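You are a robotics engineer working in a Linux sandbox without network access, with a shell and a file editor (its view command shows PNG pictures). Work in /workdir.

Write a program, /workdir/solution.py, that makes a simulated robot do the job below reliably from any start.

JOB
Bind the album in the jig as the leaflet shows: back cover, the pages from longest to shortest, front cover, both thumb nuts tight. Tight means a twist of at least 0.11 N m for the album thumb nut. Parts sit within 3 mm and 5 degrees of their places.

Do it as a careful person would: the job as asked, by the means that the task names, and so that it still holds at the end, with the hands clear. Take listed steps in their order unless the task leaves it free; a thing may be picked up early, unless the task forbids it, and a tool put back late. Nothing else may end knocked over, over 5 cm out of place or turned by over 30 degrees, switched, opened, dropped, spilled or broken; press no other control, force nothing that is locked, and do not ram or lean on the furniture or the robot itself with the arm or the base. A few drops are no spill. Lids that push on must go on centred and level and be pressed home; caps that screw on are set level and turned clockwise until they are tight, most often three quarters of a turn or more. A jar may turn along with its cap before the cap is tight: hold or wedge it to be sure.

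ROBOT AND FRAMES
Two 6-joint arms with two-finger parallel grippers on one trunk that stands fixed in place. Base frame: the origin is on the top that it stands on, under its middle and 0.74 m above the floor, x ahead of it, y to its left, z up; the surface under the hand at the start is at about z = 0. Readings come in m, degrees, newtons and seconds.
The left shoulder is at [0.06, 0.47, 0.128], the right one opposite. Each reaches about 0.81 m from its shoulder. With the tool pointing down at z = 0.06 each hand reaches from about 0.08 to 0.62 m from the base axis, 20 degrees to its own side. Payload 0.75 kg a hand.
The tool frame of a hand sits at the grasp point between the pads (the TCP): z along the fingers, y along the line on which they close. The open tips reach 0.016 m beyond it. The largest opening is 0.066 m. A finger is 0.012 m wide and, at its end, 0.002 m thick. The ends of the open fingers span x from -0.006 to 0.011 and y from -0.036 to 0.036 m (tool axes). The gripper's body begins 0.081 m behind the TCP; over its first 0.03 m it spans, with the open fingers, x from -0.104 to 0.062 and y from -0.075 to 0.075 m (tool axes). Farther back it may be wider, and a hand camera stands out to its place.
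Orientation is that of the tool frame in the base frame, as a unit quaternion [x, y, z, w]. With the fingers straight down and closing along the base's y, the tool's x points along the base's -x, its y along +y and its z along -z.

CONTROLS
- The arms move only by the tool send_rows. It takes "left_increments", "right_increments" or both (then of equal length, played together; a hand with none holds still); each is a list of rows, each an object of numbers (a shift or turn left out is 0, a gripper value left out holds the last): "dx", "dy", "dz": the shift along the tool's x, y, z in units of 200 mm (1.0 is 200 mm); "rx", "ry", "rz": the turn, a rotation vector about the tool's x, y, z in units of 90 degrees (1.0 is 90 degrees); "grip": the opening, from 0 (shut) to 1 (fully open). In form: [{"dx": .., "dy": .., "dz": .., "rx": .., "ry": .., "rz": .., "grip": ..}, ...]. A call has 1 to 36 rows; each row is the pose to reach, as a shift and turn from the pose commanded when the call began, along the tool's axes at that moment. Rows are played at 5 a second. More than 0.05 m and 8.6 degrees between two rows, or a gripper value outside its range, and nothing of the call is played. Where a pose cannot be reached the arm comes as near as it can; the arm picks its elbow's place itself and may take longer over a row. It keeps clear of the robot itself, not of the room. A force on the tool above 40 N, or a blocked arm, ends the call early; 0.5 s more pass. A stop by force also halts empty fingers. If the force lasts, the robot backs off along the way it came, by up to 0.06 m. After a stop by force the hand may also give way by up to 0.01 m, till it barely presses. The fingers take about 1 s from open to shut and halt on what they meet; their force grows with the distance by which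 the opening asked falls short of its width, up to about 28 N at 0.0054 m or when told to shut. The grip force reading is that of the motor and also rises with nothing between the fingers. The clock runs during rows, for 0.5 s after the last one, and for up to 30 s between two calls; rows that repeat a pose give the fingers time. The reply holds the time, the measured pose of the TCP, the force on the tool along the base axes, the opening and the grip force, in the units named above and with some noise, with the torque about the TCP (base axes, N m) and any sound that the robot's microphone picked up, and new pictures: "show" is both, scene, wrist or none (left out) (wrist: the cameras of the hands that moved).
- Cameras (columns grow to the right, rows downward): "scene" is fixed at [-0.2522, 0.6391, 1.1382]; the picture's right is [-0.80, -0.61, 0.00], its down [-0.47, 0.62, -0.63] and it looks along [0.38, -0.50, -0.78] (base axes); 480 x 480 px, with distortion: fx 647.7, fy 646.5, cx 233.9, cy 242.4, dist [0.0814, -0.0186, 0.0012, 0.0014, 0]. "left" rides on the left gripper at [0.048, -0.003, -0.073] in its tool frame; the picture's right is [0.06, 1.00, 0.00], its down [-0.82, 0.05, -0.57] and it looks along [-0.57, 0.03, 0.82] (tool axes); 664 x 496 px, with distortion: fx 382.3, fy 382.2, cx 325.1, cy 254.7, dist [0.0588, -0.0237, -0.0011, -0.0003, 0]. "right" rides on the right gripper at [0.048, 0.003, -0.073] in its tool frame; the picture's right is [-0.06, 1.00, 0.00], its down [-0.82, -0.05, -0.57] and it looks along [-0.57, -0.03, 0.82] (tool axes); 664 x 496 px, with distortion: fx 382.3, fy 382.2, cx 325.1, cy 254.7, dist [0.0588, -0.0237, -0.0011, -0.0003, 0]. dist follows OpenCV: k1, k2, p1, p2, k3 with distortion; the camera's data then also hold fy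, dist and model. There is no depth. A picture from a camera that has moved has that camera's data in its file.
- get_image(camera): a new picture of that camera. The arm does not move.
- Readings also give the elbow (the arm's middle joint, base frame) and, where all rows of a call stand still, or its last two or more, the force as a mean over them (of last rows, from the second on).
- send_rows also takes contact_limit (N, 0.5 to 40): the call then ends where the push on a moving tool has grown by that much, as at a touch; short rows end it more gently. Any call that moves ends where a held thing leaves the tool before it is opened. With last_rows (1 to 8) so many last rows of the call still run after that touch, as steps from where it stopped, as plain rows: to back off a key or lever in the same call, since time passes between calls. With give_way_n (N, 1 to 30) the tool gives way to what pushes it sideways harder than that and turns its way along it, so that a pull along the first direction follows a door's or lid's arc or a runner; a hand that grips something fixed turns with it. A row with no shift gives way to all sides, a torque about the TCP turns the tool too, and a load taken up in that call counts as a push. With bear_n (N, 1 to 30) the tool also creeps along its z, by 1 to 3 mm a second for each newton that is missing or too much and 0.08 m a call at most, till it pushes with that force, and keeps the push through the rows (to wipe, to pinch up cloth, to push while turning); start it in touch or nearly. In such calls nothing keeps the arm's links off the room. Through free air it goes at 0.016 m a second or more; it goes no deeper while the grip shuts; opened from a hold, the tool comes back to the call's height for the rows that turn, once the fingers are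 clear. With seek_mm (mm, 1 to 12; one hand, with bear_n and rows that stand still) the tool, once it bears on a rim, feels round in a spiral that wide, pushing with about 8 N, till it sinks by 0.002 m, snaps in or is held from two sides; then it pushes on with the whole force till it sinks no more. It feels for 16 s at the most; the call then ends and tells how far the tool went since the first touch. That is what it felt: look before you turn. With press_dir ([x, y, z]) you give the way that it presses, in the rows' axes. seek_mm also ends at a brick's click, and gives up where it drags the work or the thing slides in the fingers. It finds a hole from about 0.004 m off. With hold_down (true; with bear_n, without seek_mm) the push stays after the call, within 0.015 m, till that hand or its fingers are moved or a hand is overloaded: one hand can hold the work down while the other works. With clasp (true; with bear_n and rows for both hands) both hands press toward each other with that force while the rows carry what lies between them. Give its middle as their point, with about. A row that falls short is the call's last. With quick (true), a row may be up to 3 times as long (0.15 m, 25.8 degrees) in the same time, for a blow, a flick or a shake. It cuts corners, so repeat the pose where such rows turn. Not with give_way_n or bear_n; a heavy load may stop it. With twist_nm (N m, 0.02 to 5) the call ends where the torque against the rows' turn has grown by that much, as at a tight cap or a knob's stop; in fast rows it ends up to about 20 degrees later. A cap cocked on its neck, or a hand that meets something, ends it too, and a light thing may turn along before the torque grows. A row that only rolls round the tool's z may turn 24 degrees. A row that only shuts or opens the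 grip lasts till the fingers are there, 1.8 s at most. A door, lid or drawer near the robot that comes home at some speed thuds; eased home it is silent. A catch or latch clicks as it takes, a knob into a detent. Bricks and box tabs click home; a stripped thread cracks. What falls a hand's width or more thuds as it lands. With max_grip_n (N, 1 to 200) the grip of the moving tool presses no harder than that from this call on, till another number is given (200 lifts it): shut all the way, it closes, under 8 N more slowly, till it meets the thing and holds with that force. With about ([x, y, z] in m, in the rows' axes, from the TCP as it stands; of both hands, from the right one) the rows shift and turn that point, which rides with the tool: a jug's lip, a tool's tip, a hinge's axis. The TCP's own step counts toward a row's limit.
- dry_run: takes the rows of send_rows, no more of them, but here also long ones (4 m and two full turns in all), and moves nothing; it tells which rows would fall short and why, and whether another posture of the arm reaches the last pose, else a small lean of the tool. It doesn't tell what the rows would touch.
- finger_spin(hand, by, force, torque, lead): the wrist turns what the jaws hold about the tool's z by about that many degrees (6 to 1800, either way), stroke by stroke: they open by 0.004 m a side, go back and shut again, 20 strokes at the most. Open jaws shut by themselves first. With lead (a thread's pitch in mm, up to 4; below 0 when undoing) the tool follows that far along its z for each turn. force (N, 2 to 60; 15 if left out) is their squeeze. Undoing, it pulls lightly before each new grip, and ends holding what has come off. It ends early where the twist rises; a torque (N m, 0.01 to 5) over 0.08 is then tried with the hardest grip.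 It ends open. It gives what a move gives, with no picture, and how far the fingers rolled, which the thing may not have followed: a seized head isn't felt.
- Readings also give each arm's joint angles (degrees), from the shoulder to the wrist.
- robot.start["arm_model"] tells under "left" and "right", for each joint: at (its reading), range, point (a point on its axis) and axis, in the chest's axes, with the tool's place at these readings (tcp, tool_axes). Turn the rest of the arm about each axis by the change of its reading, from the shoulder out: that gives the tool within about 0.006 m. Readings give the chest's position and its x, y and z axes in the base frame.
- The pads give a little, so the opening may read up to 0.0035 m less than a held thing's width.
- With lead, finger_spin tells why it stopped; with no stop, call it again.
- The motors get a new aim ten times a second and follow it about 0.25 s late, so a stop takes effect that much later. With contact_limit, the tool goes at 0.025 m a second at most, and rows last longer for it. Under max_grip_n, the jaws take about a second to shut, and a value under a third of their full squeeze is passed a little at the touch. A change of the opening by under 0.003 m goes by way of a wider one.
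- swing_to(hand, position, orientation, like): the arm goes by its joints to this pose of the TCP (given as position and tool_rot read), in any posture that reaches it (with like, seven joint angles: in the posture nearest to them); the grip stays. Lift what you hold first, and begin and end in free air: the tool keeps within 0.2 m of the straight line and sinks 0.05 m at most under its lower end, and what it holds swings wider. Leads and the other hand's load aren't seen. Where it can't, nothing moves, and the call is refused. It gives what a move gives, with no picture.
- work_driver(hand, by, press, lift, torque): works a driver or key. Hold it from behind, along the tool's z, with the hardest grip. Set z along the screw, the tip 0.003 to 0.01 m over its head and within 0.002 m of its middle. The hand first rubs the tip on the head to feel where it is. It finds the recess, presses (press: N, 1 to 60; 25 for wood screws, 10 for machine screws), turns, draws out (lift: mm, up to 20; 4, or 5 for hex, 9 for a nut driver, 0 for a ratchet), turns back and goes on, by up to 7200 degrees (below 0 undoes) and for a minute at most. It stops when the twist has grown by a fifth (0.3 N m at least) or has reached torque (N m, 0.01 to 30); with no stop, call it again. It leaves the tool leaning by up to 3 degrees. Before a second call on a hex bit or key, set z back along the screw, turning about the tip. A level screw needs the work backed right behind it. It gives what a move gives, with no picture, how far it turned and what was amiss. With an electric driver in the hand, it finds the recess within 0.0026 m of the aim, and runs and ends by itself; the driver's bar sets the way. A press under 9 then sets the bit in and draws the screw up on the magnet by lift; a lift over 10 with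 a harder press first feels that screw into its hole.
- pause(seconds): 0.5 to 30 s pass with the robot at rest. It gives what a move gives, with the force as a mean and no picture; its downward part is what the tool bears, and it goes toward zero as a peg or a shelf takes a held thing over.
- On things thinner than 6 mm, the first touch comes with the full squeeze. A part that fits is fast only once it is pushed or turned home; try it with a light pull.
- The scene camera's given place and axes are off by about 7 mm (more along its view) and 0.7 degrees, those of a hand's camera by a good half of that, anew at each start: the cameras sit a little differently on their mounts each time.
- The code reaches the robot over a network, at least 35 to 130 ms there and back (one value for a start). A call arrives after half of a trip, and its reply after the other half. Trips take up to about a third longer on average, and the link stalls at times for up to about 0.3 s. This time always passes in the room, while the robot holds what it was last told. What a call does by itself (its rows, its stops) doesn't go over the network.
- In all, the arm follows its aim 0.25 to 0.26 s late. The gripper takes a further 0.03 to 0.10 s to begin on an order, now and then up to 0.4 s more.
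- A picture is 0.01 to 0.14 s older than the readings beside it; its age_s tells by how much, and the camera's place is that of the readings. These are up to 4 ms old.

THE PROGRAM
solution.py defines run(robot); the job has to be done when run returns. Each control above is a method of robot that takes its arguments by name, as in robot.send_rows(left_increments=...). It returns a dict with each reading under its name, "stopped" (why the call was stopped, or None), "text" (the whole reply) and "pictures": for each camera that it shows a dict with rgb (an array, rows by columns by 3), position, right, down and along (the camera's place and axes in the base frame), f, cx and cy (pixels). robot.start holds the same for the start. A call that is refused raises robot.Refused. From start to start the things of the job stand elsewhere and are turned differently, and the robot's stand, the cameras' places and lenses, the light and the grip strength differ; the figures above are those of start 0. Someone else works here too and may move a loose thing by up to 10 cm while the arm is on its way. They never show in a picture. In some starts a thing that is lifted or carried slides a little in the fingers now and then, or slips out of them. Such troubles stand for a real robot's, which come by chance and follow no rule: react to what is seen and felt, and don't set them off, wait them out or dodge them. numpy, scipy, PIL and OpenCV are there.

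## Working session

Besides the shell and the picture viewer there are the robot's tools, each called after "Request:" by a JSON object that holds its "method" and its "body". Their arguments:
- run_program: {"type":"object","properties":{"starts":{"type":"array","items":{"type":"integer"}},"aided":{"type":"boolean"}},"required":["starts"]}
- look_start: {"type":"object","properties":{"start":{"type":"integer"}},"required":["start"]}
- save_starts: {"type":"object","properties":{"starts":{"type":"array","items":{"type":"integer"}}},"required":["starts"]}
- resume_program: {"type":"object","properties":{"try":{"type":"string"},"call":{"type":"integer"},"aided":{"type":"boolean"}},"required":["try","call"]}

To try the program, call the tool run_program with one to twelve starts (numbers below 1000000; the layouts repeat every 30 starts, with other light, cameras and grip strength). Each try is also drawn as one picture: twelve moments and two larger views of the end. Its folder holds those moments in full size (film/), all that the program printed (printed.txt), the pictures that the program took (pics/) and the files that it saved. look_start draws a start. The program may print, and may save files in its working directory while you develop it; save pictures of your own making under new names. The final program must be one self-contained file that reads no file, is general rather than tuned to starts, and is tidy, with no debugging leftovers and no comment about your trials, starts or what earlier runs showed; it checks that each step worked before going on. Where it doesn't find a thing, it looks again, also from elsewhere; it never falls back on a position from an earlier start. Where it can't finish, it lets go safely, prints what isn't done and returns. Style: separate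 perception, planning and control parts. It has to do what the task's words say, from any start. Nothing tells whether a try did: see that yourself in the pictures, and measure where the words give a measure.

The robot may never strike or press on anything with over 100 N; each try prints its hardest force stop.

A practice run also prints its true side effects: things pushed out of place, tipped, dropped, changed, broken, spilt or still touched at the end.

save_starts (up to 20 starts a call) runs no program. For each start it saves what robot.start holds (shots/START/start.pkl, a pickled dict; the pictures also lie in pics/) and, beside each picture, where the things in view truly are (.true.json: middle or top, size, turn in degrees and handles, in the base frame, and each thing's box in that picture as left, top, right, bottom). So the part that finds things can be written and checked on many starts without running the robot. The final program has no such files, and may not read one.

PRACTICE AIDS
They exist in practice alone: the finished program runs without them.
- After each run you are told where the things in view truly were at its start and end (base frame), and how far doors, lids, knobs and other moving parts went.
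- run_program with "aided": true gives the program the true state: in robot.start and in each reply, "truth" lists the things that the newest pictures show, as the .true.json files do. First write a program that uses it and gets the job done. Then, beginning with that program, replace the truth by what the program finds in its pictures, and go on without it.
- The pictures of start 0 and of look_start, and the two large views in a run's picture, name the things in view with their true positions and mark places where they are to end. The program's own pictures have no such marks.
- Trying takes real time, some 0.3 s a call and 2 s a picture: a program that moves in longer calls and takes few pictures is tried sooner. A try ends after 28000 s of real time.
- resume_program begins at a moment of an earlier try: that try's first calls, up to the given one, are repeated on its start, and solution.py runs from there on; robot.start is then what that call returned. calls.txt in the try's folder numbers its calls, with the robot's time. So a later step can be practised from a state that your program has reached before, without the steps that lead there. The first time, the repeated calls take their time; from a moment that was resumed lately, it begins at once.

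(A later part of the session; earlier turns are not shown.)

View /workdir/view/m1.png

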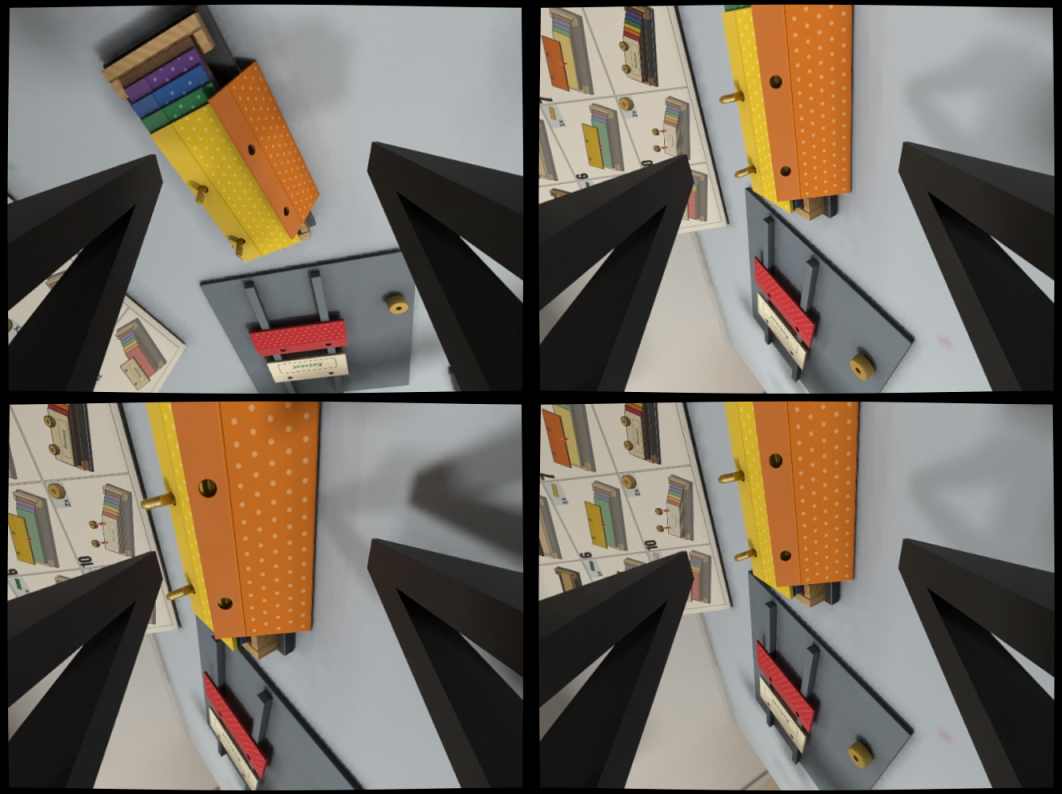

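```bash
cd /workdir && cat build.sh && ./build.sh && wc -l src/*.py solution.py && ls runs | tail -5
```

```text
#!/bin/bash
# build.sh [final] | [resume RUN CALL] [extra files]
cd /workdir
if [ "$1" = final ]; then cat src/*.py > solution.py
elif [ "$1" = resume ]; then
  python3 -c "import base64,zlib;print('\n_CALL=$3\n_STATE=%r'%base64.b64encode(zlib.compress(open('runs/$2/state_%04d.pkl'%$3,'rb').read())))" > view/state.py
  shift 3; cat src/*.py view/state.py "$@" dev/debug.py > solution.py
else cat src/*.py "$@" dev/debug.py > solution.py; fi
python3 -m py_compile solution.py && wc -l solution.py
1978 solution.py
   134 src/10_geometry.py
   124 src/20_things.py
   390 src/30_perception.py
    93 src/40_calibration.py
   240 src/45_scene.py
   255 src/50_planning.py
   227 src/60_control.py
   405 src/70_job.py
  1978 solution.py
  3846 total
040_start16
040_start22
040_start29
040_start5
040_start8
```

```bash
cd /workdir && cat src/70_job.py
```

```text
# ======================================================================================
# The job
# ======================================================================================

ATTEMPTS = 10
TIGHT = 0.11                # N m


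class Binder:
    def __init__(self, robot):
        self.arms = {side: Arm(robot, side) for side in ("left", "right")}
        self.models = {side: arm.model for side, arm in self.arms.items()}
        self.scene = Scene()
        self.heading = None         # of the album
        self.holder, self.way_back = None, None
        self.to_do = self.scene.sheets + self.scene.nuts

    def use(self, side):
        """The arm of this side, with the other one out of its way."""
        self.arms["right" if side == "left" else "left"].park()
        return self.arms[side]

    # ---- looking ----

    def survey(self):
        shots = []
        for side in ("right", "left"):
            arm, taken = self.use(side), []
            for tool in survey_poses(side):
                arm.travel(tool)
                taken.append((arm.picture(), arm.q, arm.gap))
            arm.white = np.median([view.white() for view, _, _ in taken], 0)
            arm.model.mount = fit_fingers([(view, gap) for view, _, gap in taken], arm.model.mount)
            shots += [arm.shot(*entry) for entry in taken]
        self.scene.first_sight(shots)
        for thing in self.scene.things:
            any(thing.landmark or self.scene.find(shot, thing) for shot in shots)

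    def locate(self, thing):
        """Looks for a thing from one place after another, unless it is known where it is."""
        if thing.landmark:
            return
        near = np.array([0.25, 0, 0]) if thing.pose is None else thing.pose[:3, 3]
        for side, tool in search_poses(self.models, near):
            arm = self.use(side)
            arm.travel(tool)
            if self.scene.find(arm.look(), thing):
                return
        raise Trouble(f"the {thing.name} is not found")

    def see(self, thing, shots, afresh=False):
        """Makes sure that one of the pictures shows a thing about where it was."""
        before = thing.pose
        if not any(thing.landmark and thing in self.scene.notice(shot, thing if afresh else None) for shot in shots):
            thing.lose()
            raise Trouble(f"the {thing.name} is not seen where it was")
        if distance(before, thing.pose) > 10 * MM:
            raise Trouble(f"the {thing.name} has moved")

    def see_loose(self, arm, thing):
        """Makes sure that a part that is to be picked up lies as it seemed to."""
        shot = arm.look()
        if thing.is_round and not self.scene.check_attitude(shot, thing):
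            raise Trouble(f"the {thing.name} lies another way than it seemed")
        self.see(thing, [shot])
        if thing.is_round and self.scene.post_under(thing) is not None:
            raise Trouble(f"the {thing.name} is on a post already")

    def see_album(self, arm, tool):
        """Measures the album with the empty hand, held as it will be for the next part."""
        scene = self.scene
        middle = scene.post_tips().mean(0) if len(scene.album.posts) else scene.album.pose[:3, 3]
        arm.travel(views_from(arm.model, raised(tool, VIEW_HEIGHT - tool[2, 3]), [middle], [(0.42, 0)])[0])
        self.see(scene.album, [arm.look()], afresh=True)

    def see_album_again(self, tools):
        """Checks on the album past the held part, from the first of these poses that shows it."""
        def shots():
            for tool in tools[:3]:
                if self.scene.album.landmark:
                    self.carry(tool)
                    yield self.see_held()

        self.see(self.scene.album, shots())

    def see_held(self):
        shot = self.holder.look()
        if not self.holder.holds() or not self.scene.check_held(shot):
            raise Trouble(f"the {self.scene.held.name} is not seen in the fingers")
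        return shot

    # ---- handling ----

    def pick(self, arm, thing, grip, spot=None):
        """Takes a thing up. It would be put back as it lay, unless another spot is given for that."""
        def tool():
            wanted = resting(thing, arm.model, grip.swing) @ grip.tool
            floor = thing.ground()[2, 3] if thing.is_round or lean_of(thing.pose) > 10 * DEG else 0.0
            return raised(wanted, max(0, floor - 1 * MM - lowest_tip(wanted, arm.gap)))

        def up():
            return -tool()[:3, 2] if thing.is_round else resting(thing, arm.model)[:3, 2]

        def above(height):
            return raised(tool(), height / up()[2], up())

        width = 2 * NUT_RADIUS if thing.is_round else SHEET_WIDTH
        arm.travel(above(max(70 * MM, CARRY_HEIGHT + FINGERTIP - tool()[2, 3])))
        self.see_loose(arm, thing)
        arm.move(above(28 * MM), 20 * MM)
        self.see_loose(arm, thing)
        if thing.is_round:
            arm.set_opening(NUT_OPENING)
        arm.line_up(above((14 if thing.is_round else 8) * MM), 1.5 * MM, up())
        if arm.lower(tool(), up=up()) > 7 * MM:
            arm.move(above(28 * MM), 15 * MM)
            raise Trouble(f"the fingers did not get down to the {thing.name}")
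        lying = resting(thing, arm.model, grip.swing)
        held_at = inv(arm.tool()) @ lying
        held_at[1, 3] = 0
        self.holder, self.way_back = arm, (lying if spot is None else spot) @ inv(held_at)
        if spot is None and not self.scene.over_album(lying):
            thing.home = lying
        thing.lose()
        self.scene.held, self.scene.held_at = thing, held_at
        arm.set_opening(0)
        if not width - 6 * MM < arm.gap < width + 3 * MM:
            self.release()
            raise Trouble(f"the fingers did not close on the {thing.name}")
        arm.rise(arm.tool()[2, 3] + 20 * MM)
        self.see_held()

    def carry(self, tool):
        """Travels with the held part, keeping its lowest corner above everything."""
        load = apply(self.holder.tool() @ self.scene.held_at, self.scene.held.corners())
        self.holder.travel(tool, max(FINGERTIP, self.holder.tool()[2, 3] - load[:, 2].min()))

    def release(self):
        """Lets go and draws the hand up."""
        arm, thing = self.holder, self.scene.held
        thing.last_pose = arm.tool() @ self.scene.held_at
        self.holder, self.scene.held = None, None
        arm.withdraw(NUT_OPENING if thing.is_round else arm.FULL_OPENING)

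    def put_back(self):
        """Takes the held part back to where it lay, if it is still between the fingers, and opens them."""
        arm, tool = self.holder, self.way_back
        arm.rest(1.0)
        if arm.holds():
            self.carry(raised(tool, max(70 * MM, CARRY_HEIGHT + FINGERTIP - tool[2, 3])))
            try:
                arm.move(raised(tool, 20 * MM), 20 * MM)
                arm.lower(raised(tool, 1 * MM))
            except Trouble as trouble:
                print(trouble)
        self.release()

    def recover(self):
        """Brings both hands back to open and empty."""
        if self.holder:
            self.put_back()
        for arm in self.arms.values():
            if arm.gap < arm.FULL_OPENING - 5 * MM:
                arm.withdraw(NUT_OPENING)

    # ---- the steps ----

    def stack(self, sheet):
        scene = self.scene
        self.locate(sheet)
        if not self.is_seated(sheet):
            self.take_off(sheet)
            self.locate(scene.album)
            if self.heading is None:
                self.heading = plan_album(self.models, scene)
            grip = self.grip_for(sheet, self.place_of(sheet))
            arm = self.use(grip.side)
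            self.see_album(arm, self.place_of(sheet) @ grip.tool)
            self.pick(arm, sheet, grip)
            self.lay_in(arm, sheet, grip.lean)
            self.release()
            scene.check_at(arm.look(), sheet, self.place_of(sheet))
            if not self.is_seated(sheet):
                sheet.lose()
                raise Trouble(f"the {sheet.name} does not seem to be seated")
        scene.put_on_top(sheet, self.place_of(sheet))

    def place_of(self, sheet):
        return sheet_place(self.scene, sheet, self.heading)

    def grip_for(self, part, place):
        grip = (plan_nut if part.is_round else plan_sheet)(self.models, self.scene, part, place)
        if not np.isfinite(grip.cost):
            raise Trouble(f"no arm can take the {part.name} to its place")
        return grip

    def is_seated(self, sheet):
        """Whether a sheet lies so that it cannot but be in the jig, or round both posts."""
        if not sheet.landmark or self.heading is None:
            return False
        off = unstep(inv(self.place_of(sheet)) @ sheet.pose)
        return (abs(off) < (spread(5, 3.5, 3.5, 4) if sheet.holes else spread(3.5, 1.8, 2.2, 3))).all()

    def take_off(self, part):
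        """Takes a part that lies amiss on the album back to where it came from."""
        if self.scene.over_album(part.pose) and part.home is not None:
            grip = self.grip_for(part, part.home)
            arm = self.use(grip.side)
            self.pick(arm, part, grip, facing_out(arm.model, part.home[:3, 3]) if part.is_round else part.home)
            self.put_back()
            self.locate(part)

    def lay_in(self, arm, sheet, lean):
        """Lowers the held sheet into the jig or over the posts, to where it can be let go."""
        scene, entry = self.scene, entry_height(sheet)

        def wanted(height):
            return raised(tipped(self.place_of(sheet), lean), height - sheet.seat)

        def tool(height):
            return wanted(height) @ inv(scene.held_at)

        def follows(height):
            self.see_held()
            off = unstep(inv(wanted(height)) @ arm.tool() @ scene.held_at)
            return off[2] < 2.5 * MM and np.linalg.norm(off[3:5]) < 4 * DEG

        for _ in range(3):
            marks = scene.post_tips() if sheet.holes else apply(scene.album.pose, box((-0.085, 0.085), [0], [entry]))
            beside = [(0.24, -0.55), (0.24, 0.55)]
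            self.see_album_again(views_from(arm.model, tool(CARRY_HEIGHT + 5 * MM), marks, beside))
            end = release_height(sheet, inv(scene.held_at), lean)
            if end > entry - 1.5 * MM or np.isinf(strain(arm.model, tool(entry), tool(entry + 20 * MM), reserve=0.5)):
                raise Trouble(f"the {sheet.name} lies badly in the fingers")
            arm.move(tool(entry + 27 * MM))
            arm.lower(tool(entry + 13 * MM))
            self.see_held()
            arm.line_up(tool(entry + 3 * MM), 1.0 * MM)
            midway = max(entry - 6.5 * MM, end)
            arm.lower(tool(midway), 5 * MM)
            if follows(midway):
                arm.lower(tool(end), 9 * MM)
                return
            print(f"the {sheet.name} is caught; lifting it again")
            arm.rise(CARRY_HEIGHT + FINGERTIP)
            self.see_held()
        raise Trouble(f"the {sheet.name} does not go down")

    def fasten(self, nut):
        scene = self.scene
        self.locate(scene.album)
        if nut not in scene.on_post:
            self.locate(nut)
            if is_upright(nut.pose) and scene.post_under(nut) is None:
                self.take_off(nut)
            for _ in range(2):
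                if not is_upright(nut.pose):
                    self.turn_up(nut)
            if not is_upright(nut.pose):
                raise Trouble(f"the {nut.name} does not stand upright")
            if scene.post_under(nut) is None:
                self.set_on(nut)
            if scene.post_under(nut) is None:
                raise Trouble(f"the {nut.name} does not sit on a post")
            scene.on_post[nut] = scene.post_under(nut)
        self.tighten(nut)

    def turn_up(self, nut):
        """Turns a toppled nut by a quarter: from its head onto its side, or from its side onto its collar."""
        grip, spot = plan_righting(self.models, self.scene, nut)
        if np.isinf(grip.cost):
            raise Trouble(f"no arm can turn the {nut.name} upright")
        self.pick(self.use(grip.side), nut, grip, spot)
        self.put_back()
        self.locate(nut)

    def set_on(self, nut):
        """Takes a nut and sets it on the tip of a post."""
        scene = self.scene
        post = plan_post(self.models, scene, nut)
        grip = self.grip_for(nut, shift(*scene.post_tips()[post]))
        arm = self.use(grip.side)

        def place(height):
            """The nut's pose with its underside this high above the tip."""
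            return raised(facing_out(arm.model, scene.post_tips()[post]), height)

        def tool(height):
            return place(height) @ pose(grip.tool[:3, :3]) @ shift(*-scene.held_at[:3, 3])

        self.see_album(arm, place(0) @ grip.tool)
        self.pick(arm, nut, grip)
        for _ in range(3):
            self.see_album_again(views_from(arm.model, tool(28 * MM), [scene.post_tips()[post]], [(0.2, 0), (0.3, 0)]))
            arm.move(tool(27 * MM))
            arm.lower(tool(13 * MM))
            self.see_held()
            if lean_of(grip.tool @ scene.held_at) > 7 * DEG:
                raise Trouble(f"the {nut.name} lies askew in the fingers")
            arm.line_up(tool(2 * MM), 0.8 * MM)
            arm.lower(tool(-5.5 * MM), 3 * MM)
            self.see_held()
            if (arm.tool() @ scene.held_at - place(0))[2, 3] < -1.8 * MM:
                self.release()
                scene.check_at(arm.look(), nut, place(-4 * MM))
                return
            print(f"the {nut.name} has missed its post; lifting it again")
            arm.rise(CARRY_HEIGHT + NUT_DEPTH)
            self.see_held()
        raise Trouble(f"the {nut.name} does not go on its post")

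    def see_on_post(self, arm, nut):
        """Measures a nut on its post; returns how far it is above its seat."""
        scene, shot = self.scene, arm.look()
        if nut not in scene.notice(shot, nut):
            nut.lose()
            scene.check_at(shot, nut, level(*scene.post_tips()[scene.on_post[nut]][:2], nut.seat + 3 * MM, 0))
        if scene.post_under(nut) != scene.on_post[nut]:
            del scene.on_post[nut]
            raise Trouble(f"the {nut.name} is not seen on its post")
        return nut.pose[2, 3] - nut.seat

    def reach_round(self, arm, nut):
        """Brings the open fingers round a nut on its post."""
        for _ in range(5):
            self.see_on_post(arm, nut)
            tool = screwing_pose(arm.model, nut.pose[:3, 3])
            off = unstep(inv(tool) @ arm.tool())
            if (abs(off) < spread(1.8, 2.5, 1.3, 10)).all():
                return
            arm.rise(tool[2, 3] + 18 * MM)
            arm.line_up(raised(tool, 1 * MM), 1.2 * MM)
            arm.lower(tool)
        raise Trouble(f"the fingers do not get round the {nut.name}")

    def tighten(self, nut):
        """Screws a nut down stroke by stroke, and goes by the twist once it is near the cover."""
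        scene = self.scene
        tip = scene.post_tips()[scene.on_post[nut]]
        side, cost = screwing_side(self.models, tip)
        if not np.isfinite(cost):
            raise Trouble(f"no arm reaches down to the {nut.name}")
        arm = self.use(side)
        arm.travel(raised(screwing_pose(arm.model, tip), 22 * MM))
        arm.set_opening(NUT_OPENING)
        idle = Stroke(arm)
        friction = [idle.turn_free(angle) for angle in np.arange(1, 6) * 50 * DEG]
        idle.turn_free(0)
        wanted = 1.8 * TIGHT
        for _ in range(16):
            self.reach_round(arm, nut)
            stroke = Stroke(arm)
            arm.set_opening(0)
            if not abs(arm.gap - 2 * NUT_RADIUS) < 4 * MM:
                raise Trouble(f"the fingers did not close on the {nut.name}")
            if free_turn(nut) > 0:
                friction.append(stroke.screw(min(free_turn(nut), STROKE)))
            twist = self.wind(stroke, np.median(friction), wanted)
            stroke.let_go()
            if twist > wanted:
                arm.withdraw(NUT_OPENING)
                return
            if twist > 0:
                wanted = max(0.9 * wanted, 1.1 * TIGHT)
            stroke.turn_free(0)
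        raise Trouble(f"the {nut.name} does not get tight")

    def wind(self, stroke, friction, wanted):
        """Turns a nut until it takes the wanted twist or the fingers slip; returns that twist, or 0 if it runs free."""
        twists = [0.0]
        while stroke.angle < STROKE - 5 * DEG:
            twists.append(stroke.screw(15 * DEG) - friction)
            twist = max(np.mean(twists[-2:]), 0.75 * twists[-1])
            if twist > wanted or min(twists[-4:]) > TIGHT / 2:
                return twist
        return 0.0

    def finish(self):
        for arm in self.arms.values():
            arm.park()

    def persist(self, action, *arguments):
        """Tries an action again and again, each time with open and empty hands; tells whether it worked."""
        for _ in range(ATTEMPTS):
            try:
                self.recover()
                action(*arguments)
                return True
            except Trouble as trouble:
                print(trouble)
        return False

    def bind(self):
        if self.persist(self.survey):
            while self.to_do and self.persist(self.fasten if self.to_do[0].is_round else self.stack, self.to_do[0]):
                self.to_do.pop(0)
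        self.persist(self.finish)
        if self.to_do:
            print("not done:", ", ".join(part.name for part in self.to_do))


def run(robot):
    Binder(robot).bind()
```

Request:
{"method": "run_program", "body": {"starts": [97,98,99,100,101,102,103,104,105,106,107,108]}}

```text
start 97: the program ran to its end; ended at 940 s after 555 calls; force stops 0; side effects: none; picture: runs/041_start97/film.png
truly, at the start (base frame, m): binding jig middle [0.235, 0.02, 0.013], turned -90.0 degrees; album back cover middle [0.28, 0.194, 0.034], turned 4.0 degrees; album page middle [0.264, -0.294, 0.018], turned 4.0 degrees; album page middle [0.253, -0.142, 0.018], turned 4.0 degrees; album page middle [0.265, 0.422, 0.018], turned 4.0 degrees; album page middle [0.27, -0.37, 0.018], turned 4.0 degrees; album page middle [0.259, -0.218, 0.018], turned 4.0 degrees; album page middle [0.275, 0.27, 0.018], turned 4.0 degrees; album front cover middle [0.27, 0.346, 0.018], turned 4.0 degrees; album thumb nut middle [0.144, 0.241, 0.013], turned 171.0 degrees; album thumb nut middle [0.136, -0.206, 0.013], turned 169.0 degrees; album leaflet middle [0.536, 0.006, 0.133], turned -89.0 degrees; first album board middle [0.248, 0.307, 0.008], turned -86.0 degrees; second album board middle [0.236, -0.258, 0.008], turned -86.0 degrees
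truly, at the end (base frame, m): binding jig middle [0.235, 0.02, 0.013], turned -90.0 degrees; album back cover middle [0.235, 0.021, 0.04], turned -90.0 degrees; album page middle [0.235, 0.025, 0.028], turned -90.0 degrees; album page middle [0.234, 0.03, 0.031], turned -90.0 degrees; album page middle [0.234, 0.035, 0.034], turned -90.0 degrees; album page middle [0.235, 0.04, 0.037], turned -90.0 degrees; album page middle [0.234, 0.045, 0.04], turned -90.0 degrees; album page middle [0.235, 0.049, 0.043], turned -90.0 degrees; album front cover middle [0.235, 0.055, 0.046], turned -90.0 degrees; album thumb nut middle [0.144, 0.241, 0.013], turned 171.0 degrees; album thumb nut middle [0.237, -0.012, 0.051], turned 176.0 degrees; second album board middle [0.236, -0.258, 0.008], turned -86.0 degrees; first album board middle [0.248, 0.307, 0.008], turned -86.0 degrees; album leaflet middle [0.554, -0.015, 0.133], turned -90.0 degrees
the right arm stopped: stopped in row 25 (right hand): the held thing left the tool; the commanded pose is now the measured one
the right arm stopped: stopped in row 11 (right hand): the held thing left the tool; the commanded pose is now the measured one
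the first thumb nut lies another way than it seemed
the first thumb nut is not seen where it was
the first thumb nut is not seen where it was
the first thumb nut lies another way than it seemed
the first thumb nut is not seen where it was
the first thumb nut lies another way than it seemed
the first thumb nut is not seen where it was
no arm can turn the first thumb nut upright
no arm can turn the first thumb nut upright
^^^^^^^^^^^^^^^^^^^^^^^^^^^^^^^^^^^^^^^^^^^^^^^^^^^^^^^^^
  File "solution.py", line 1299, in send
    reply = self.read(self.robot.send_rows(**{self.side + "_increments": rows}, **options))
                      ~~~~~~~~~~~~~~~~~~~~^^^^^^^^^^^^^^^^^^^^^^^^^^^^^^^^^^^^^^^^^^^^^^^^
  File "solution.py", line 1896, in g
    if _D["t"] - s.start["t"] > _LIMITS[0] or _D["troubles"] > _LIMITS[1]: raise RuntimeError("practice budget used up")
                                                                           ^^^^^^^^^^^^^^^^^^^^^^^^^^^^^^^^^^^^^^^^^^^^^
RuntimeError: practice budget used up

start 98: the program ran to its end; ended at 1159 s after 723 calls; force stops 0; side effects: none; picture: runs/041_start98/film.png
truly, at the start (base frame, m): binding jig middle [0.335, -0.03, 0.013], turned -90.0 degrees; album back cover middle [0.358, 0.129, 0.034], turned -1.0 degrees; album page middle [0.388, -0.375, 0.018], turned -2.0 degrees; album page middle [0.392, -0.223, 0.018], turned -2.0 degrees; album page middle [0.362, 0.357, 0.018], turned -1.0 degrees; album page middle [0.386, -0.451, 0.018], turned -2.0 degrees; album page middle [0.39, -0.299, 0.018], turned -2.0 degrees; album page middle [0.359, 0.205, 0.018], turned -1.0 degrees; album front cover middle [0.361, 0.281, 0.018], turned -1.0 degrees; album thumb nut middle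 [0.236, 0.17, 0.013], turned -91.0 degrees; album thumb nut middle [0.277, -0.24, 0.013], turned 67.0 degrees; second album board middle [0.364, -0.336, 0.008], turned -92.0 degrees; first album board middle [0.335, 0.244, 0.008], turned -91.0 degrees; album leaflet middle [0.625, -0.03, 0.133], turned -90.0 degrees
truly, at the end (base frame, m): binding jig middle [0.335, -0.03, 0.013], turned -90.0 degrees; album back cover middle [0.335, -0.03, 0.04], turned -90.0 degrees; album page middle [0.336, -0.025, 0.028], turned -90.0 degrees; album page middle [0.335, -0.021, 0.031], turned -90.0 degrees; album page middle [0.335, -0.015, 0.034], turned -90.0 degrees; album page middle [0.335, -0.01, 0.037], turned -90.0 degrees; album page middle [0.334, -0.005, 0.04], turned -91.0 degrees; album page middle [0.336, 0.0, 0.043], turned -90.0 degrees; album front cover middle [0.335, 0.005, 0.046], turned -90.0 degrees; album thumb nut middle [0.354, 0.034, 0.055], turned -121.0 degrees; album thumb nut middle [0.354, -0.026, 0.055], turned 56.0 degrees; second album board middle [0.364, -0.336, 0.008], turned -92.0 degrees; first album board middle [0.335, 0.244, 0.008], turned -91.0 degrees

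start 99: the program ran to its end; ended at 1059 s after 734 calls; force stops 0; side effects: none; picture: runs/041_start99/film.png
truly, at the start (base frame, m): binding jig middle [0.304, -0.087, 0.013], turned -54.0 degrees; album back cover middle [0.345, 0.111, 0.034], turned 1.0 degrees; album page middle [0.328, -0.411, 0.018], turned -4.0 degrees; album page middle [0.337, -0.259, 0.018], turned -4.0 degrees; album page middle [0.339, 0.339, 0.018], turned 1.0 degrees; album page middle [0.323, -0.487, 0.018], turned -4.0 degrees; album page middle [0.332, -0.335, 0.018], turned -4.0 degrees; album page middle [0.343, 0.187, 0.018], turned 1.0 degrees; album front cover middle [0.341, 0.263, 0.018], turned 1.0 degrees; album thumb nut middle [0.222, 0.146, 0.013], turned -89.0 degrees; album thumb nut middle [0.227, -0.298, 0.013], turned -48.0 degrees; second album board middle [0.305, -0.371, 0.008], turned -94.0 degrees; first album board middle [0.317, 0.224, 0.008], turned -89.0 degrees; album leaflet middle [0.585, -0.086, 0.133], turned -89.0 degrees
truly, at the end (base frame, m): binding jig middle [0.304, -0.087, 0.013], turned -54.0 degrees; album back cover middle [0.304, -0.087, 0.04], turned -54.0 degrees; album page middle [0.301, -0.083, 0.028], turned -54.0 degrees; album page middle [0.298, -0.08, 0.031], turned -54.0 degrees; album page middle [0.296, -0.076, 0.034], turned -54.0 degrees; album page middle [0.293, -0.071, 0.037], turned -54.0 degrees; album page middle [0.29, -0.068, 0.04], turned -53.0 degrees; album page middle [0.287, -0.065, 0.043], turned -54.0 degrees; album front cover middle [0.285, -0.059, 0.046], turned -54.0 degrees; album thumb nut middle [0.282, -0.024, 0.055], turned -117.0 degrees; album thumb nut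 middle [0.317, -0.073, 0.055], turned -68.0 degrees; second album board middle [0.305, -0.371, 0.008], turned -94.0 degrees; first album board middle [0.317, 0.224, 0.008], turned -89.0 degrees
the back cover is caught; lifting it again

start 100: the program ran to its end; ended at 1280 s after 816 calls; force stops 0; side effects: none; picture: runs/041_start100/film.png
truly, at the start (base frame, m): binding jig middle [0.271, -0.016, 0.013], turned -124.0 degrees; album back cover middle [0.349, 0.164, 0.034], turned 8.0 degrees; album page middle [0.341, -0.374, 0.018], turned -5.0 degrees; album page middle [0.354, -0.223, 0.018], turned -5.0 degrees; album page middle [0.318, 0.39, 0.018], turned 8.0 degrees; album page middle [0.335, -0.45, 0.018], turned -5.0 degrees; album page middle [0.347, -0.299, 0.018], turned -5.0 degrees; album page middle [0.339, 0.239, 0.018], turned 8.0 degrees; album front cover middle [0.328, 0.314, 0.018], turned 8.0 degrees; album thumb nut middle [0.223, 0.185, 0.013], turned -82.0 degrees; album thumb nut middle [0.229, -0.251, 0.013], turned -95.0 degrees; first album board middle [0.309, 0.273, 0.008], turned -82.0 degrees; second album board middle [0.319, -0.334, 0.008], turned -95.0 degrees; album leaflet middle [0.58, -0.037, 0.133], turned -92.0 degrees
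truly, at the end (base frame, m): binding jig middle [0.271, -0.016, 0.013], turned -125.0 degrees; album back cover middle [0.271, -0.016, 0.04], turned -125.0 degrees; album page middle [0.273, -0.013, 0.028], turned -124.0 degrees; album page middle [0.277, -0.008, 0.031], turned -124.0 degrees; album page middle [0.279, -0.005, 0.034], turned -124.0 degrees; album page middle [0.282, -0.001, 0.037], turned -125.0 degrees; album page middle [0.285, 0.003, 0.04], turned -125.0 degrees; album page middle [0.288, 0.008, 0.043], turned -125.0 degrees; album front cover middle [0.291, 0.012, 0.046], turned -125.0 degrees; album thumb nut middle [0.323, 0.026, 0.055], turned -159.0 degrees; album thumb nut middle [0.289, -0.024, 0.055], turned -101.0 degrees; second album board middle [0.319, -0.334, 0.008], turned -95.0 degrees; first album board middle [0.309, 0.273, 0.008], turned -82.0 degrees
the left arm stopped: stopped in row 7 (left hand): the held thing left the tool; the commanded pose is now the measured one

start 101: the program ran to its end; ended at 1026 s after 707 calls; force stops 0; side effects: none; picture: runs/041_start101/film.png
truly, at the start (base frame, m): binding jig middle [0.354, -0.04, 0.013], turned 5.0 degrees; album back cover middle [0.386, 0.098, 0.034], turned -2.0 degrees; album page middle [0.383, -0.42, 0.018], turned -6.0 degrees; album page middle [0.399, -0.269, 0.018], turned -6.0 degrees; album page middle [0.396, 0.326, 0.018], turned -2.0 degrees; album page middle [0.375, -0.496, 0.018], turned -6.0 degrees; album page middle [0.391, -0.345, 0.018], turned -6.0 degrees; album page middle [0.389, 0.174, 0.018], turned -2.0 degrees; album front cover middle [0.392, 0.25, 0.018], turned -2.0 degrees; album thumb nut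 middle [0.266, 0.141, 0.013], turned -92.0 degrees; album thumb nut middle [0.274, -0.294, 0.013], turned -96.0 degrees; second album board middle [0.362, -0.38, 0.008], turned -96.0 degrees; first album board middle [0.366, 0.213, 0.008], turned -92.0 degrees; album leaflet middle [0.627, -0.064, 0.133], turned -88.0 degrees
truly, at the end (base frame, m): binding jig middle [0.354, -0.04, 0.013], turned 5.0 degrees; album back cover middle [0.354, -0.04, 0.04], turned 5.0 degrees; album page middle [0.35, -0.041, 0.028], turned 5.0 degrees; album page middle [0.345, -0.041, 0.031], turned 5.0 degrees; album page middle [0.341, -0.042, 0.034], turned 5.0 degrees; album page middle [0.335, -0.042, 0.037], turned 5.0 degrees; album page middle [0.33, -0.042, 0.04], turned 5.0 degrees; album page middle [0.325, -0.043, 0.043], turned 5.0 degrees; album front cover middle [0.32, -0.043, 0.046], turned 5.0 degrees; album thumb nut middle [0.289, -0.027, 0.055], turned -130.0 degrees; album thumb nut middle [0.349, -0.021, 0.055], turned -104.0 degrees; second album board middle [0.362, -0.38, 0.008], turned -96.0 degrees; first album board middle [0.366, 0.213, 0.008], turned -92.0 degrees

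start 102: the program ran to its end; ended at 1076 s after 717 calls; force stops 0; side effects: none; picture: runs/041_start102/film.png
truly, at the start (base frame, m): binding jig middle [0.285, -0.03, 0.013], turned -90.0 degrees; album back cover middle [0.316, 0.16, 0.034], turned -8.0 degrees; album page middle [0.308, -0.358, 0.018], turned -4.0 degrees; album page middle [0.318, -0.206, 0.018], turned -4.0 degrees; album page middle [0.349, 0.385, 0.018], turned -8.0 degrees; album page middle [0.302, -0.434, 0.018], turned -4.0 degrees; album page middle [0.313, -0.282, 0.018], turned -4.0 degrees; album page middle [0.327, 0.235, 0.018], turned -8.0 degrees; album front cover middle [0.338, 0.31, 0.018], turned -8.0 degrees; album thumb nut middle [0.197, 0.196, 0.013], turned -178.0 degrees; album thumb nut middle [0.194, -0.236, 0.013], turned -94.0 degrees; first album board middle [0.308, 0.276, 0.008], turned -98.0 degrees; album leaflet middle [0.578, -0.051, 0.133], turned -88.0 degrees; second album board middle [0.285, -0.318, 0.008], turned -94.0 degrees
truly, at the end (base frame, m): binding jig middle [0.285, -0.03, 0.013], turned -90.0 degrees; album back cover middle [0.285, -0.03, 0.04], turned -90.0 degrees; album page middle [0.286, -0.026, 0.028], turned -90.0 degrees; album page middle [0.284, -0.021, 0.031], turned -90.0 degrees; album page middle [0.285, -0.016, 0.034], turned -91.0 degrees; album page middle [0.285, -0.01, 0.037], turned -90.0 degrees; album page middle [0.285, -0.005, 0.04], turned -90.0 degrees; album page middle [0.286, -0.001, 0.043], turned -90.0 degrees; album front cover middle [0.286, 0.005, 0.046], turned -90.0 degrees; album thumb nut middle [0.305, 0.034, 0.055], turned 154.0 degrees; album thumb nut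 middle [0.304, -0.026, 0.055], turned -129.0 degrees; second album board middle [0.285, -0.318, 0.008], turned -94.0 degrees; first album board middle [0.308, 0.276, 0.008], turned -98.0 degrees

start 103: the program ran to its end; ended at 1088 s after 797 calls; force stops 0; side effects: none; picture: runs/041_start103/film.png
truly, at the start (base frame, m): binding jig middle [0.298, -0.012, 0.013], turned -19.0 degrees; album back cover middle [0.35, 0.137, 0.034], turned 3.0 degrees; album page middle [0.326, -0.355, 0.018], turned -9.0 degrees; album page middle [0.35, -0.205, 0.018], turned -9.0 degrees; album page middle [0.337, 0.365, 0.018], turned 3.0 degrees; album page middle [0.313, -0.43, 0.018], turned -9.0 degrees; album page middle [0.338, -0.28, 0.018], turned -9.0 degrees; album page middle [0.346, 0.213, 0.018], turned 3.0 degrees; album front cover middle [0.342, 0.289, 0.018], turned 3.0 degrees; album thumb nut middle [0.226, 0.169, 0.013], turned -87.0 degrees; album thumb nut middle [0.224, -0.223, 0.013], turned -99.0 degrees; first album board middle [0.319, 0.25, 0.008], turned -87.0 degrees; second album board middle [0.307, -0.314, 0.008], turned -99.0 degrees; album leaflet middle [0.582, -0.049, 0.133], turned -88.0 degrees
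truly, at the end (base frame, m): binding jig middle [0.298, -0.012, 0.013], turned -19.0 degrees; album back cover middle [0.298, -0.012, 0.04], turned -19.0 degrees; album page middle [0.295, -0.011, 0.028], turned -20.0 degrees; album page middle [0.291, -0.009, 0.031], turned -19.0 degrees; album page middle [0.286, -0.008, 0.034], turned -19.0 degrees; album page middle [0.281, -0.006, 0.037], turned -19.0 degrees; album page middle [0.277, -0.004, 0.04], turned -19.0 degrees; album page middle [0.272, -0.003, 0.043], turned -19.0 degrees; album front cover middle [0.267, -0.001, 0.046], turned -20.0 degrees; album thumb nut middle [0.301, 0.007, 0.055], turned -115.0 degrees; album thumb nut middle [0.244, 0.027, 0.055], turned -130.0 degrees; second album board middle [0.307, -0.314, 0.008], turned -99.0 degrees; first album board middle [0.319, 0.25, 0.008], turned -87.0 degrees
the blue page is caught; lifting it again
the right arm stopped: stopped in row 5 (right hand): the held thing left the tool; the commanded pose is now the measured one
the right arm stopped: stopped in row 7 (right hand): the held thing left the tool; the commanded pose is now the measured one

start 104: the program ran to its end; ended at 1036 s after 738 calls; force stops 0; side effects: none; picture: runs/041_start104/film.png
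truly, at the start (base frame, m): binding jig middle [0.285, -0.03, 0.013], turned -90.0 degrees; album back cover middle [0.307, 0.16, 0.034], turned -10.0 degrees; album page middle [0.316, -0.36, 0.018], turned 8.0 degrees; album page middle [0.296, -0.21, 0.018], turned 8.0 degrees; album page middle [0.346, 0.384, 0.018], turned -10.0 degrees; album page middle [0.327, -0.436, 0.018], turned 8.0 degrees; album page middle [0.306, -0.285, 0.018], turned 8.0 degrees; album page middle [0.32, 0.235, 0.018], turned -10.0 degrees; album front cover middle [0.333, 0.31, 0.018], turned -10.0 degrees; album thumb nut middle [0.194, 0.218, 0.013], turned -100.0 degrees; album thumb nut middle [0.165, -0.248, 0.013], turned 39.0 degrees; first album board middle [0.302, 0.276, 0.008], turned -100.0 degrees; second album board middle [0.287, -0.326, 0.008], turned -82.0 degrees; album leaflet middle [0.582, -0.026, 0.133], turned -88.0 degrees
truly, at the end (base frame, m): binding jig middle [0.285, -0.03, 0.013], turned -90.0 degrees; album back cover middle [0.285, -0.03, 0.04], turned -90.0 degrees; album page middle [0.286, -0.025, 0.028], turned -90.0 degrees; album page middle [0.285, -0.02, 0.031], turned -90.0 degrees; album page middle [0.286, -0.015, 0.034], turned -90.0 degrees; album page middle [0.285, -0.01, 0.037], turned -90.0 degrees; album page middle [0.286, -0.005, 0.04], turned -90.0 degrees; album page middle [0.286, 0.0, 0.043], turned -90.0 degrees; album front cover middle [0.286, 0.005, 0.046], turned -91.0 degrees; album thumb nut middle [0.305, 0.034, 0.055], turned -130.0 degrees; album thumb nut middle [0.304, -0.026, 0.055], turned 14.0 degrees; second album board middle [0.287, -0.326, 0.008], turned -82.0 degrees; first album board middle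 [0.302, 0.276, 0.008], turned -100.0 degrees

start 105: the program ran to its end; ended at 1088 s after 767 calls; force stops 0; side effects: none; picture: runs/041_start105/film.png
truly, at the start (base frame, m): binding jig middle [0.335, -0.08, 0.013], turned -90.0 degrees; album back cover middle [0.346, 0.093, 0.034], turned -8.0 degrees; album page middle [0.359, -0.396, 0.018], turned 1.0 degrees; album page middle [0.358, -0.244, 0.018], turned 1.0 degrees; album page middle [0.378, 0.318, 0.018], turned -8.0 degrees; album page middle [0.36, -0.472, 0.018], turned 1.0 degrees; album page middle [0.359, -0.32, 0.018], turned 1.0 degrees; album page middle [0.356, 0.168, 0.018], turned -8.0 degrees; album front cover middle [0.367, 0.243, 0.018], turned -8.0 degrees; album thumb nut middle [0.218, 0.156, 0.013], turned -27.0 degrees; album thumb nut middle [0.236, -0.283, 0.013], turned -89.0 degrees; second album board middle [0.334, -0.358, 0.008], turned -89.0 degrees; first album board middle [0.337, 0.209, 0.008], turned -98.0 degrees; album leaflet middle [0.613, -0.069, 0.133], turned -87.0 degrees
truly, at the end (base frame, m): binding jig middle [0.335, -0.08, 0.013], turned -90.0 degrees; album back cover middle [0.335, -0.079, 0.04], turned -90.0 degrees; album page middle [0.334, -0.075, 0.028], turned -89.0 degrees; album page middle [0.335, -0.07, 0.031], turned -89.0 degrees; album page middle [0.335, -0.065, 0.034], turned -89.0 degrees; album page middle [0.335, -0.06, 0.037], turned -90.0 degrees; album page middle [0.335, -0.055, 0.04], turned -89.0 degrees; album page middle [0.335, -0.05, 0.043], turned -90.0 degrees; album front cover middle [0.335, -0.045, 0.046], turned -90.0 degrees; album thumb nut middle [0.354, -0.015,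 0.055], turned -47.0 degrees; album thumb nut middle [0.354, -0.075, 0.055], turned -109.0 degrees; second album board middle [0.334, -0.358, 0.008], turned -89.0 degrees; first album board middle [0.336, 0.209, 0.008], turned -98.0 degrees
the back cover is not seen in the fingers

start 106: the program ran to its end; ended at 1022 s after 702 calls; force stops 0; side effects: none; picture: runs/041_start106/film.png
truly, at the start (base frame, m): binding jig middle [0.285, -0.03, 0.013], turned -90.0 degrees; album back cover middle [0.311, 0.156, 0.034], turned -12.0 degrees; album page middle [0.315, -0.378, 0.018], turned -17.0 degrees; album page middle [0.358, -0.232, 0.018], turned -17.0 degrees; album page middle [0.359, 0.378, 0.018], turned -12.0 degrees; album page middle [0.293, -0.451, 0.018], turned -17.0 degrees; album page middle [0.337, -0.305, 0.018], turned -17.0 degrees; album page middle [0.327, 0.23, 0.018], turned -12.0 degrees; album front cover middle [0.343, 0.304, 0.018], turned -12.0 degrees; album thumb nut middle [0.2, 0.219, 0.013], turned -102.0 degrees; album thumb nut middle [0.23, -0.234, 0.013], turned -107.0 degrees; first album board middle [0.311, 0.272, 0.008], turned -102.0 degrees; album leaflet middle [0.581, -0.01, 0.133], turned -89.0 degrees; second album board middle [0.302, -0.334, 0.008], turned -107.0 degrees
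truly, at the end (base frame, m): binding jig middle [0.285, -0.03, 0.013], turned -90.0 degrees; album back cover middle [0.285, -0.03, 0.04], turned -90.0 degrees; album page middle [0.285, -0.027, 0.028], turned -90.0 degrees; album page middle [0.285, -0.022, 0.031], turned -90.0 degrees; album page middle [0.286, -0.016, 0.034], turned -90.0 degrees; album page middle [0.286, -0.012, 0.037], turned -90.0 degrees; album page middle [0.285, -0.007, 0.04], turned -90.0 degrees; album page middle [0.285, -0.002, 0.043], turned -90.0 degrees; album front cover middle [0.285, 0.005, 0.046], turned -91.0 degrees; album thumb nut middle [0.305, 0.034, 0.055], turned -135.0 degrees; album thumb nut middle [0.304, -0.026, 0.055], turned -123.0 degrees; second album board middle [0.302, -0.334, 0.008], turned -107.0 degrees; first album board middle [0.311, 0.272, 0.008], turned -102.0 degrees

start 107: the program ran to its end; ended at 1138 s after 716 calls; force stops 0; side effects: none; picture: runs/041_start107/film.png
truly, at the start (base frame, m): binding jig middle [0.283, 0.037, 0.013], turned -173.0 degrees; album back cover middle [0.305, 0.151, 0.034], turned -2.0 degrees; album page middle [0.309, -0.349, 0.018], turned 3.0 degrees; album page middle [0.301, -0.197, 0.018], turned 3.0 degrees; album page middle [0.313, 0.379, 0.018], turned -2.0 degrees; album page middle [0.313, -0.425, 0.018], turned 3.0 degrees; album page middle [0.305, -0.273, 0.018], turned 3.0 degrees; album page middle [0.307, 0.227, 0.018], turned -2.0 degrees; album front cover middle [0.31, 0.303, 0.018], turned -2.0 degrees; album thumb nut middle [0.184, 0.194, 0.013], turned -92.0 degrees; album thumb nut middle [0.181, -0.241, 0.013], turned -87.0 degrees; first album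 board middle [0.284, 0.266, 0.008], turned -92.0 degrees; second album board middle [0.282, -0.312, 0.008], turned -87.0 degrees; album leaflet middle [0.575, -0.027, 0.133], turned -91.0 degrees
truly, at the end (base frame, m): binding jig middle [0.283, 0.037, 0.013], turned -173.0 degrees; album back cover middle [0.284, 0.037, 0.04], turned -173.0 degrees; album page middle [0.288, 0.039, 0.028], turned -173.0 degrees; album page middle [0.292, 0.038, 0.031], turned -173.0 degrees; album page middle [0.297, 0.039, 0.034], turned -173.0 degrees; album page middle [0.301, 0.039, 0.037], turned -173.0 degrees; album page middle [0.306, 0.04, 0.04], turned -173.0 degrees; album page middle [0.313, 0.042, 0.043], turned -173.0 degrees; album front cover middle [0.318, 0.042, 0.046], turned -173.0 degrees; album thumb nut middle [0.349, 0.026, 0.055], turned -104.0 degrees; album thumb nut middle [0.29, 0.019, 0.055], turned -106.0 degrees; second album board middle [0.282, -0.312, 0.008], turned -87.0 degrees; first album board middle [0.284, 0.266, 0.008], turned -92.0 degrees

start 108: the program ran to its end; ended at 990 s after 698 calls; force stops 0; side effects: none; picture: runs/041_start108/film.png
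truly, at the start (base frame, m): binding jig middle [0.335, 0.07, 0.013], turned -90.0 degrees; album back cover middle [0.361, 0.232, 0.034], turned -2.0 degrees; album page middle [0.349, -0.261, 0.018], turned -12.0 degrees; album page middle [0.38, -0.112, 0.018], turned -12.0 degrees; album page middle [0.367, 0.46, 0.018], turned -2.0 degrees; album page middle [0.333, -0.335, 0.018], turned -12.0 degrees; album page middle [0.364, -0.186, 0.018], turned -12.0 degrees; album page middle [0.363, 0.308, 0.018], turned -2.0 degrees; album front cover middle [0.365, 0.384, 0.018], turned -2.0 degrees; album thumb nut middle [0.24, 0.273, 0.013], turned -92.0 degrees; album thumb nut middle [0.253, -0.124, 0.013], turned -102.0 degrees; second album board middle [0.332, -0.218, 0.008], turned -102.0 degrees; first album board middle [0.339, 0.346, 0.008], turned -92.0 degrees; album leaflet middle [0.635, 0.052, 0.133], turned -91.0 degrees
truly, at the end (base frame, m): binding jig middle [0.335, 0.07, 0.013], turned -90.0 degrees; album back cover middle [0.335, 0.07, 0.04], turned -90.0 degrees; album page middle [0.335, 0.073, 0.028], turned -90.0 degrees; album page middle [0.336, 0.08, 0.031], turned -90.0 degrees; album page middle [0.334, 0.084, 0.034], turned -90.0 degrees; album page middle [0.335, 0.089, 0.037], turned -90.0 degrees; album page middle [0.335, 0.095, 0.04], turned -91.0 degrees; album page middle [0.334, 0.1, 0.043], turned -91.0 degrees; album front cover middle [0.335, 0.104, 0.046], turned -90.0 degrees; album thumb nut middle [0.354, 0.074, 0.055], turned -128.0 degrees; album thumb nut middle [0.354, 0.134, 0.055], turned -101.0 degrees; first album board middle [0.339, 0.346, 0.008], turned -92.0 degrees; second album board middle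 [0.332, -0.218, 0.008], turned -102.0 degrees
```

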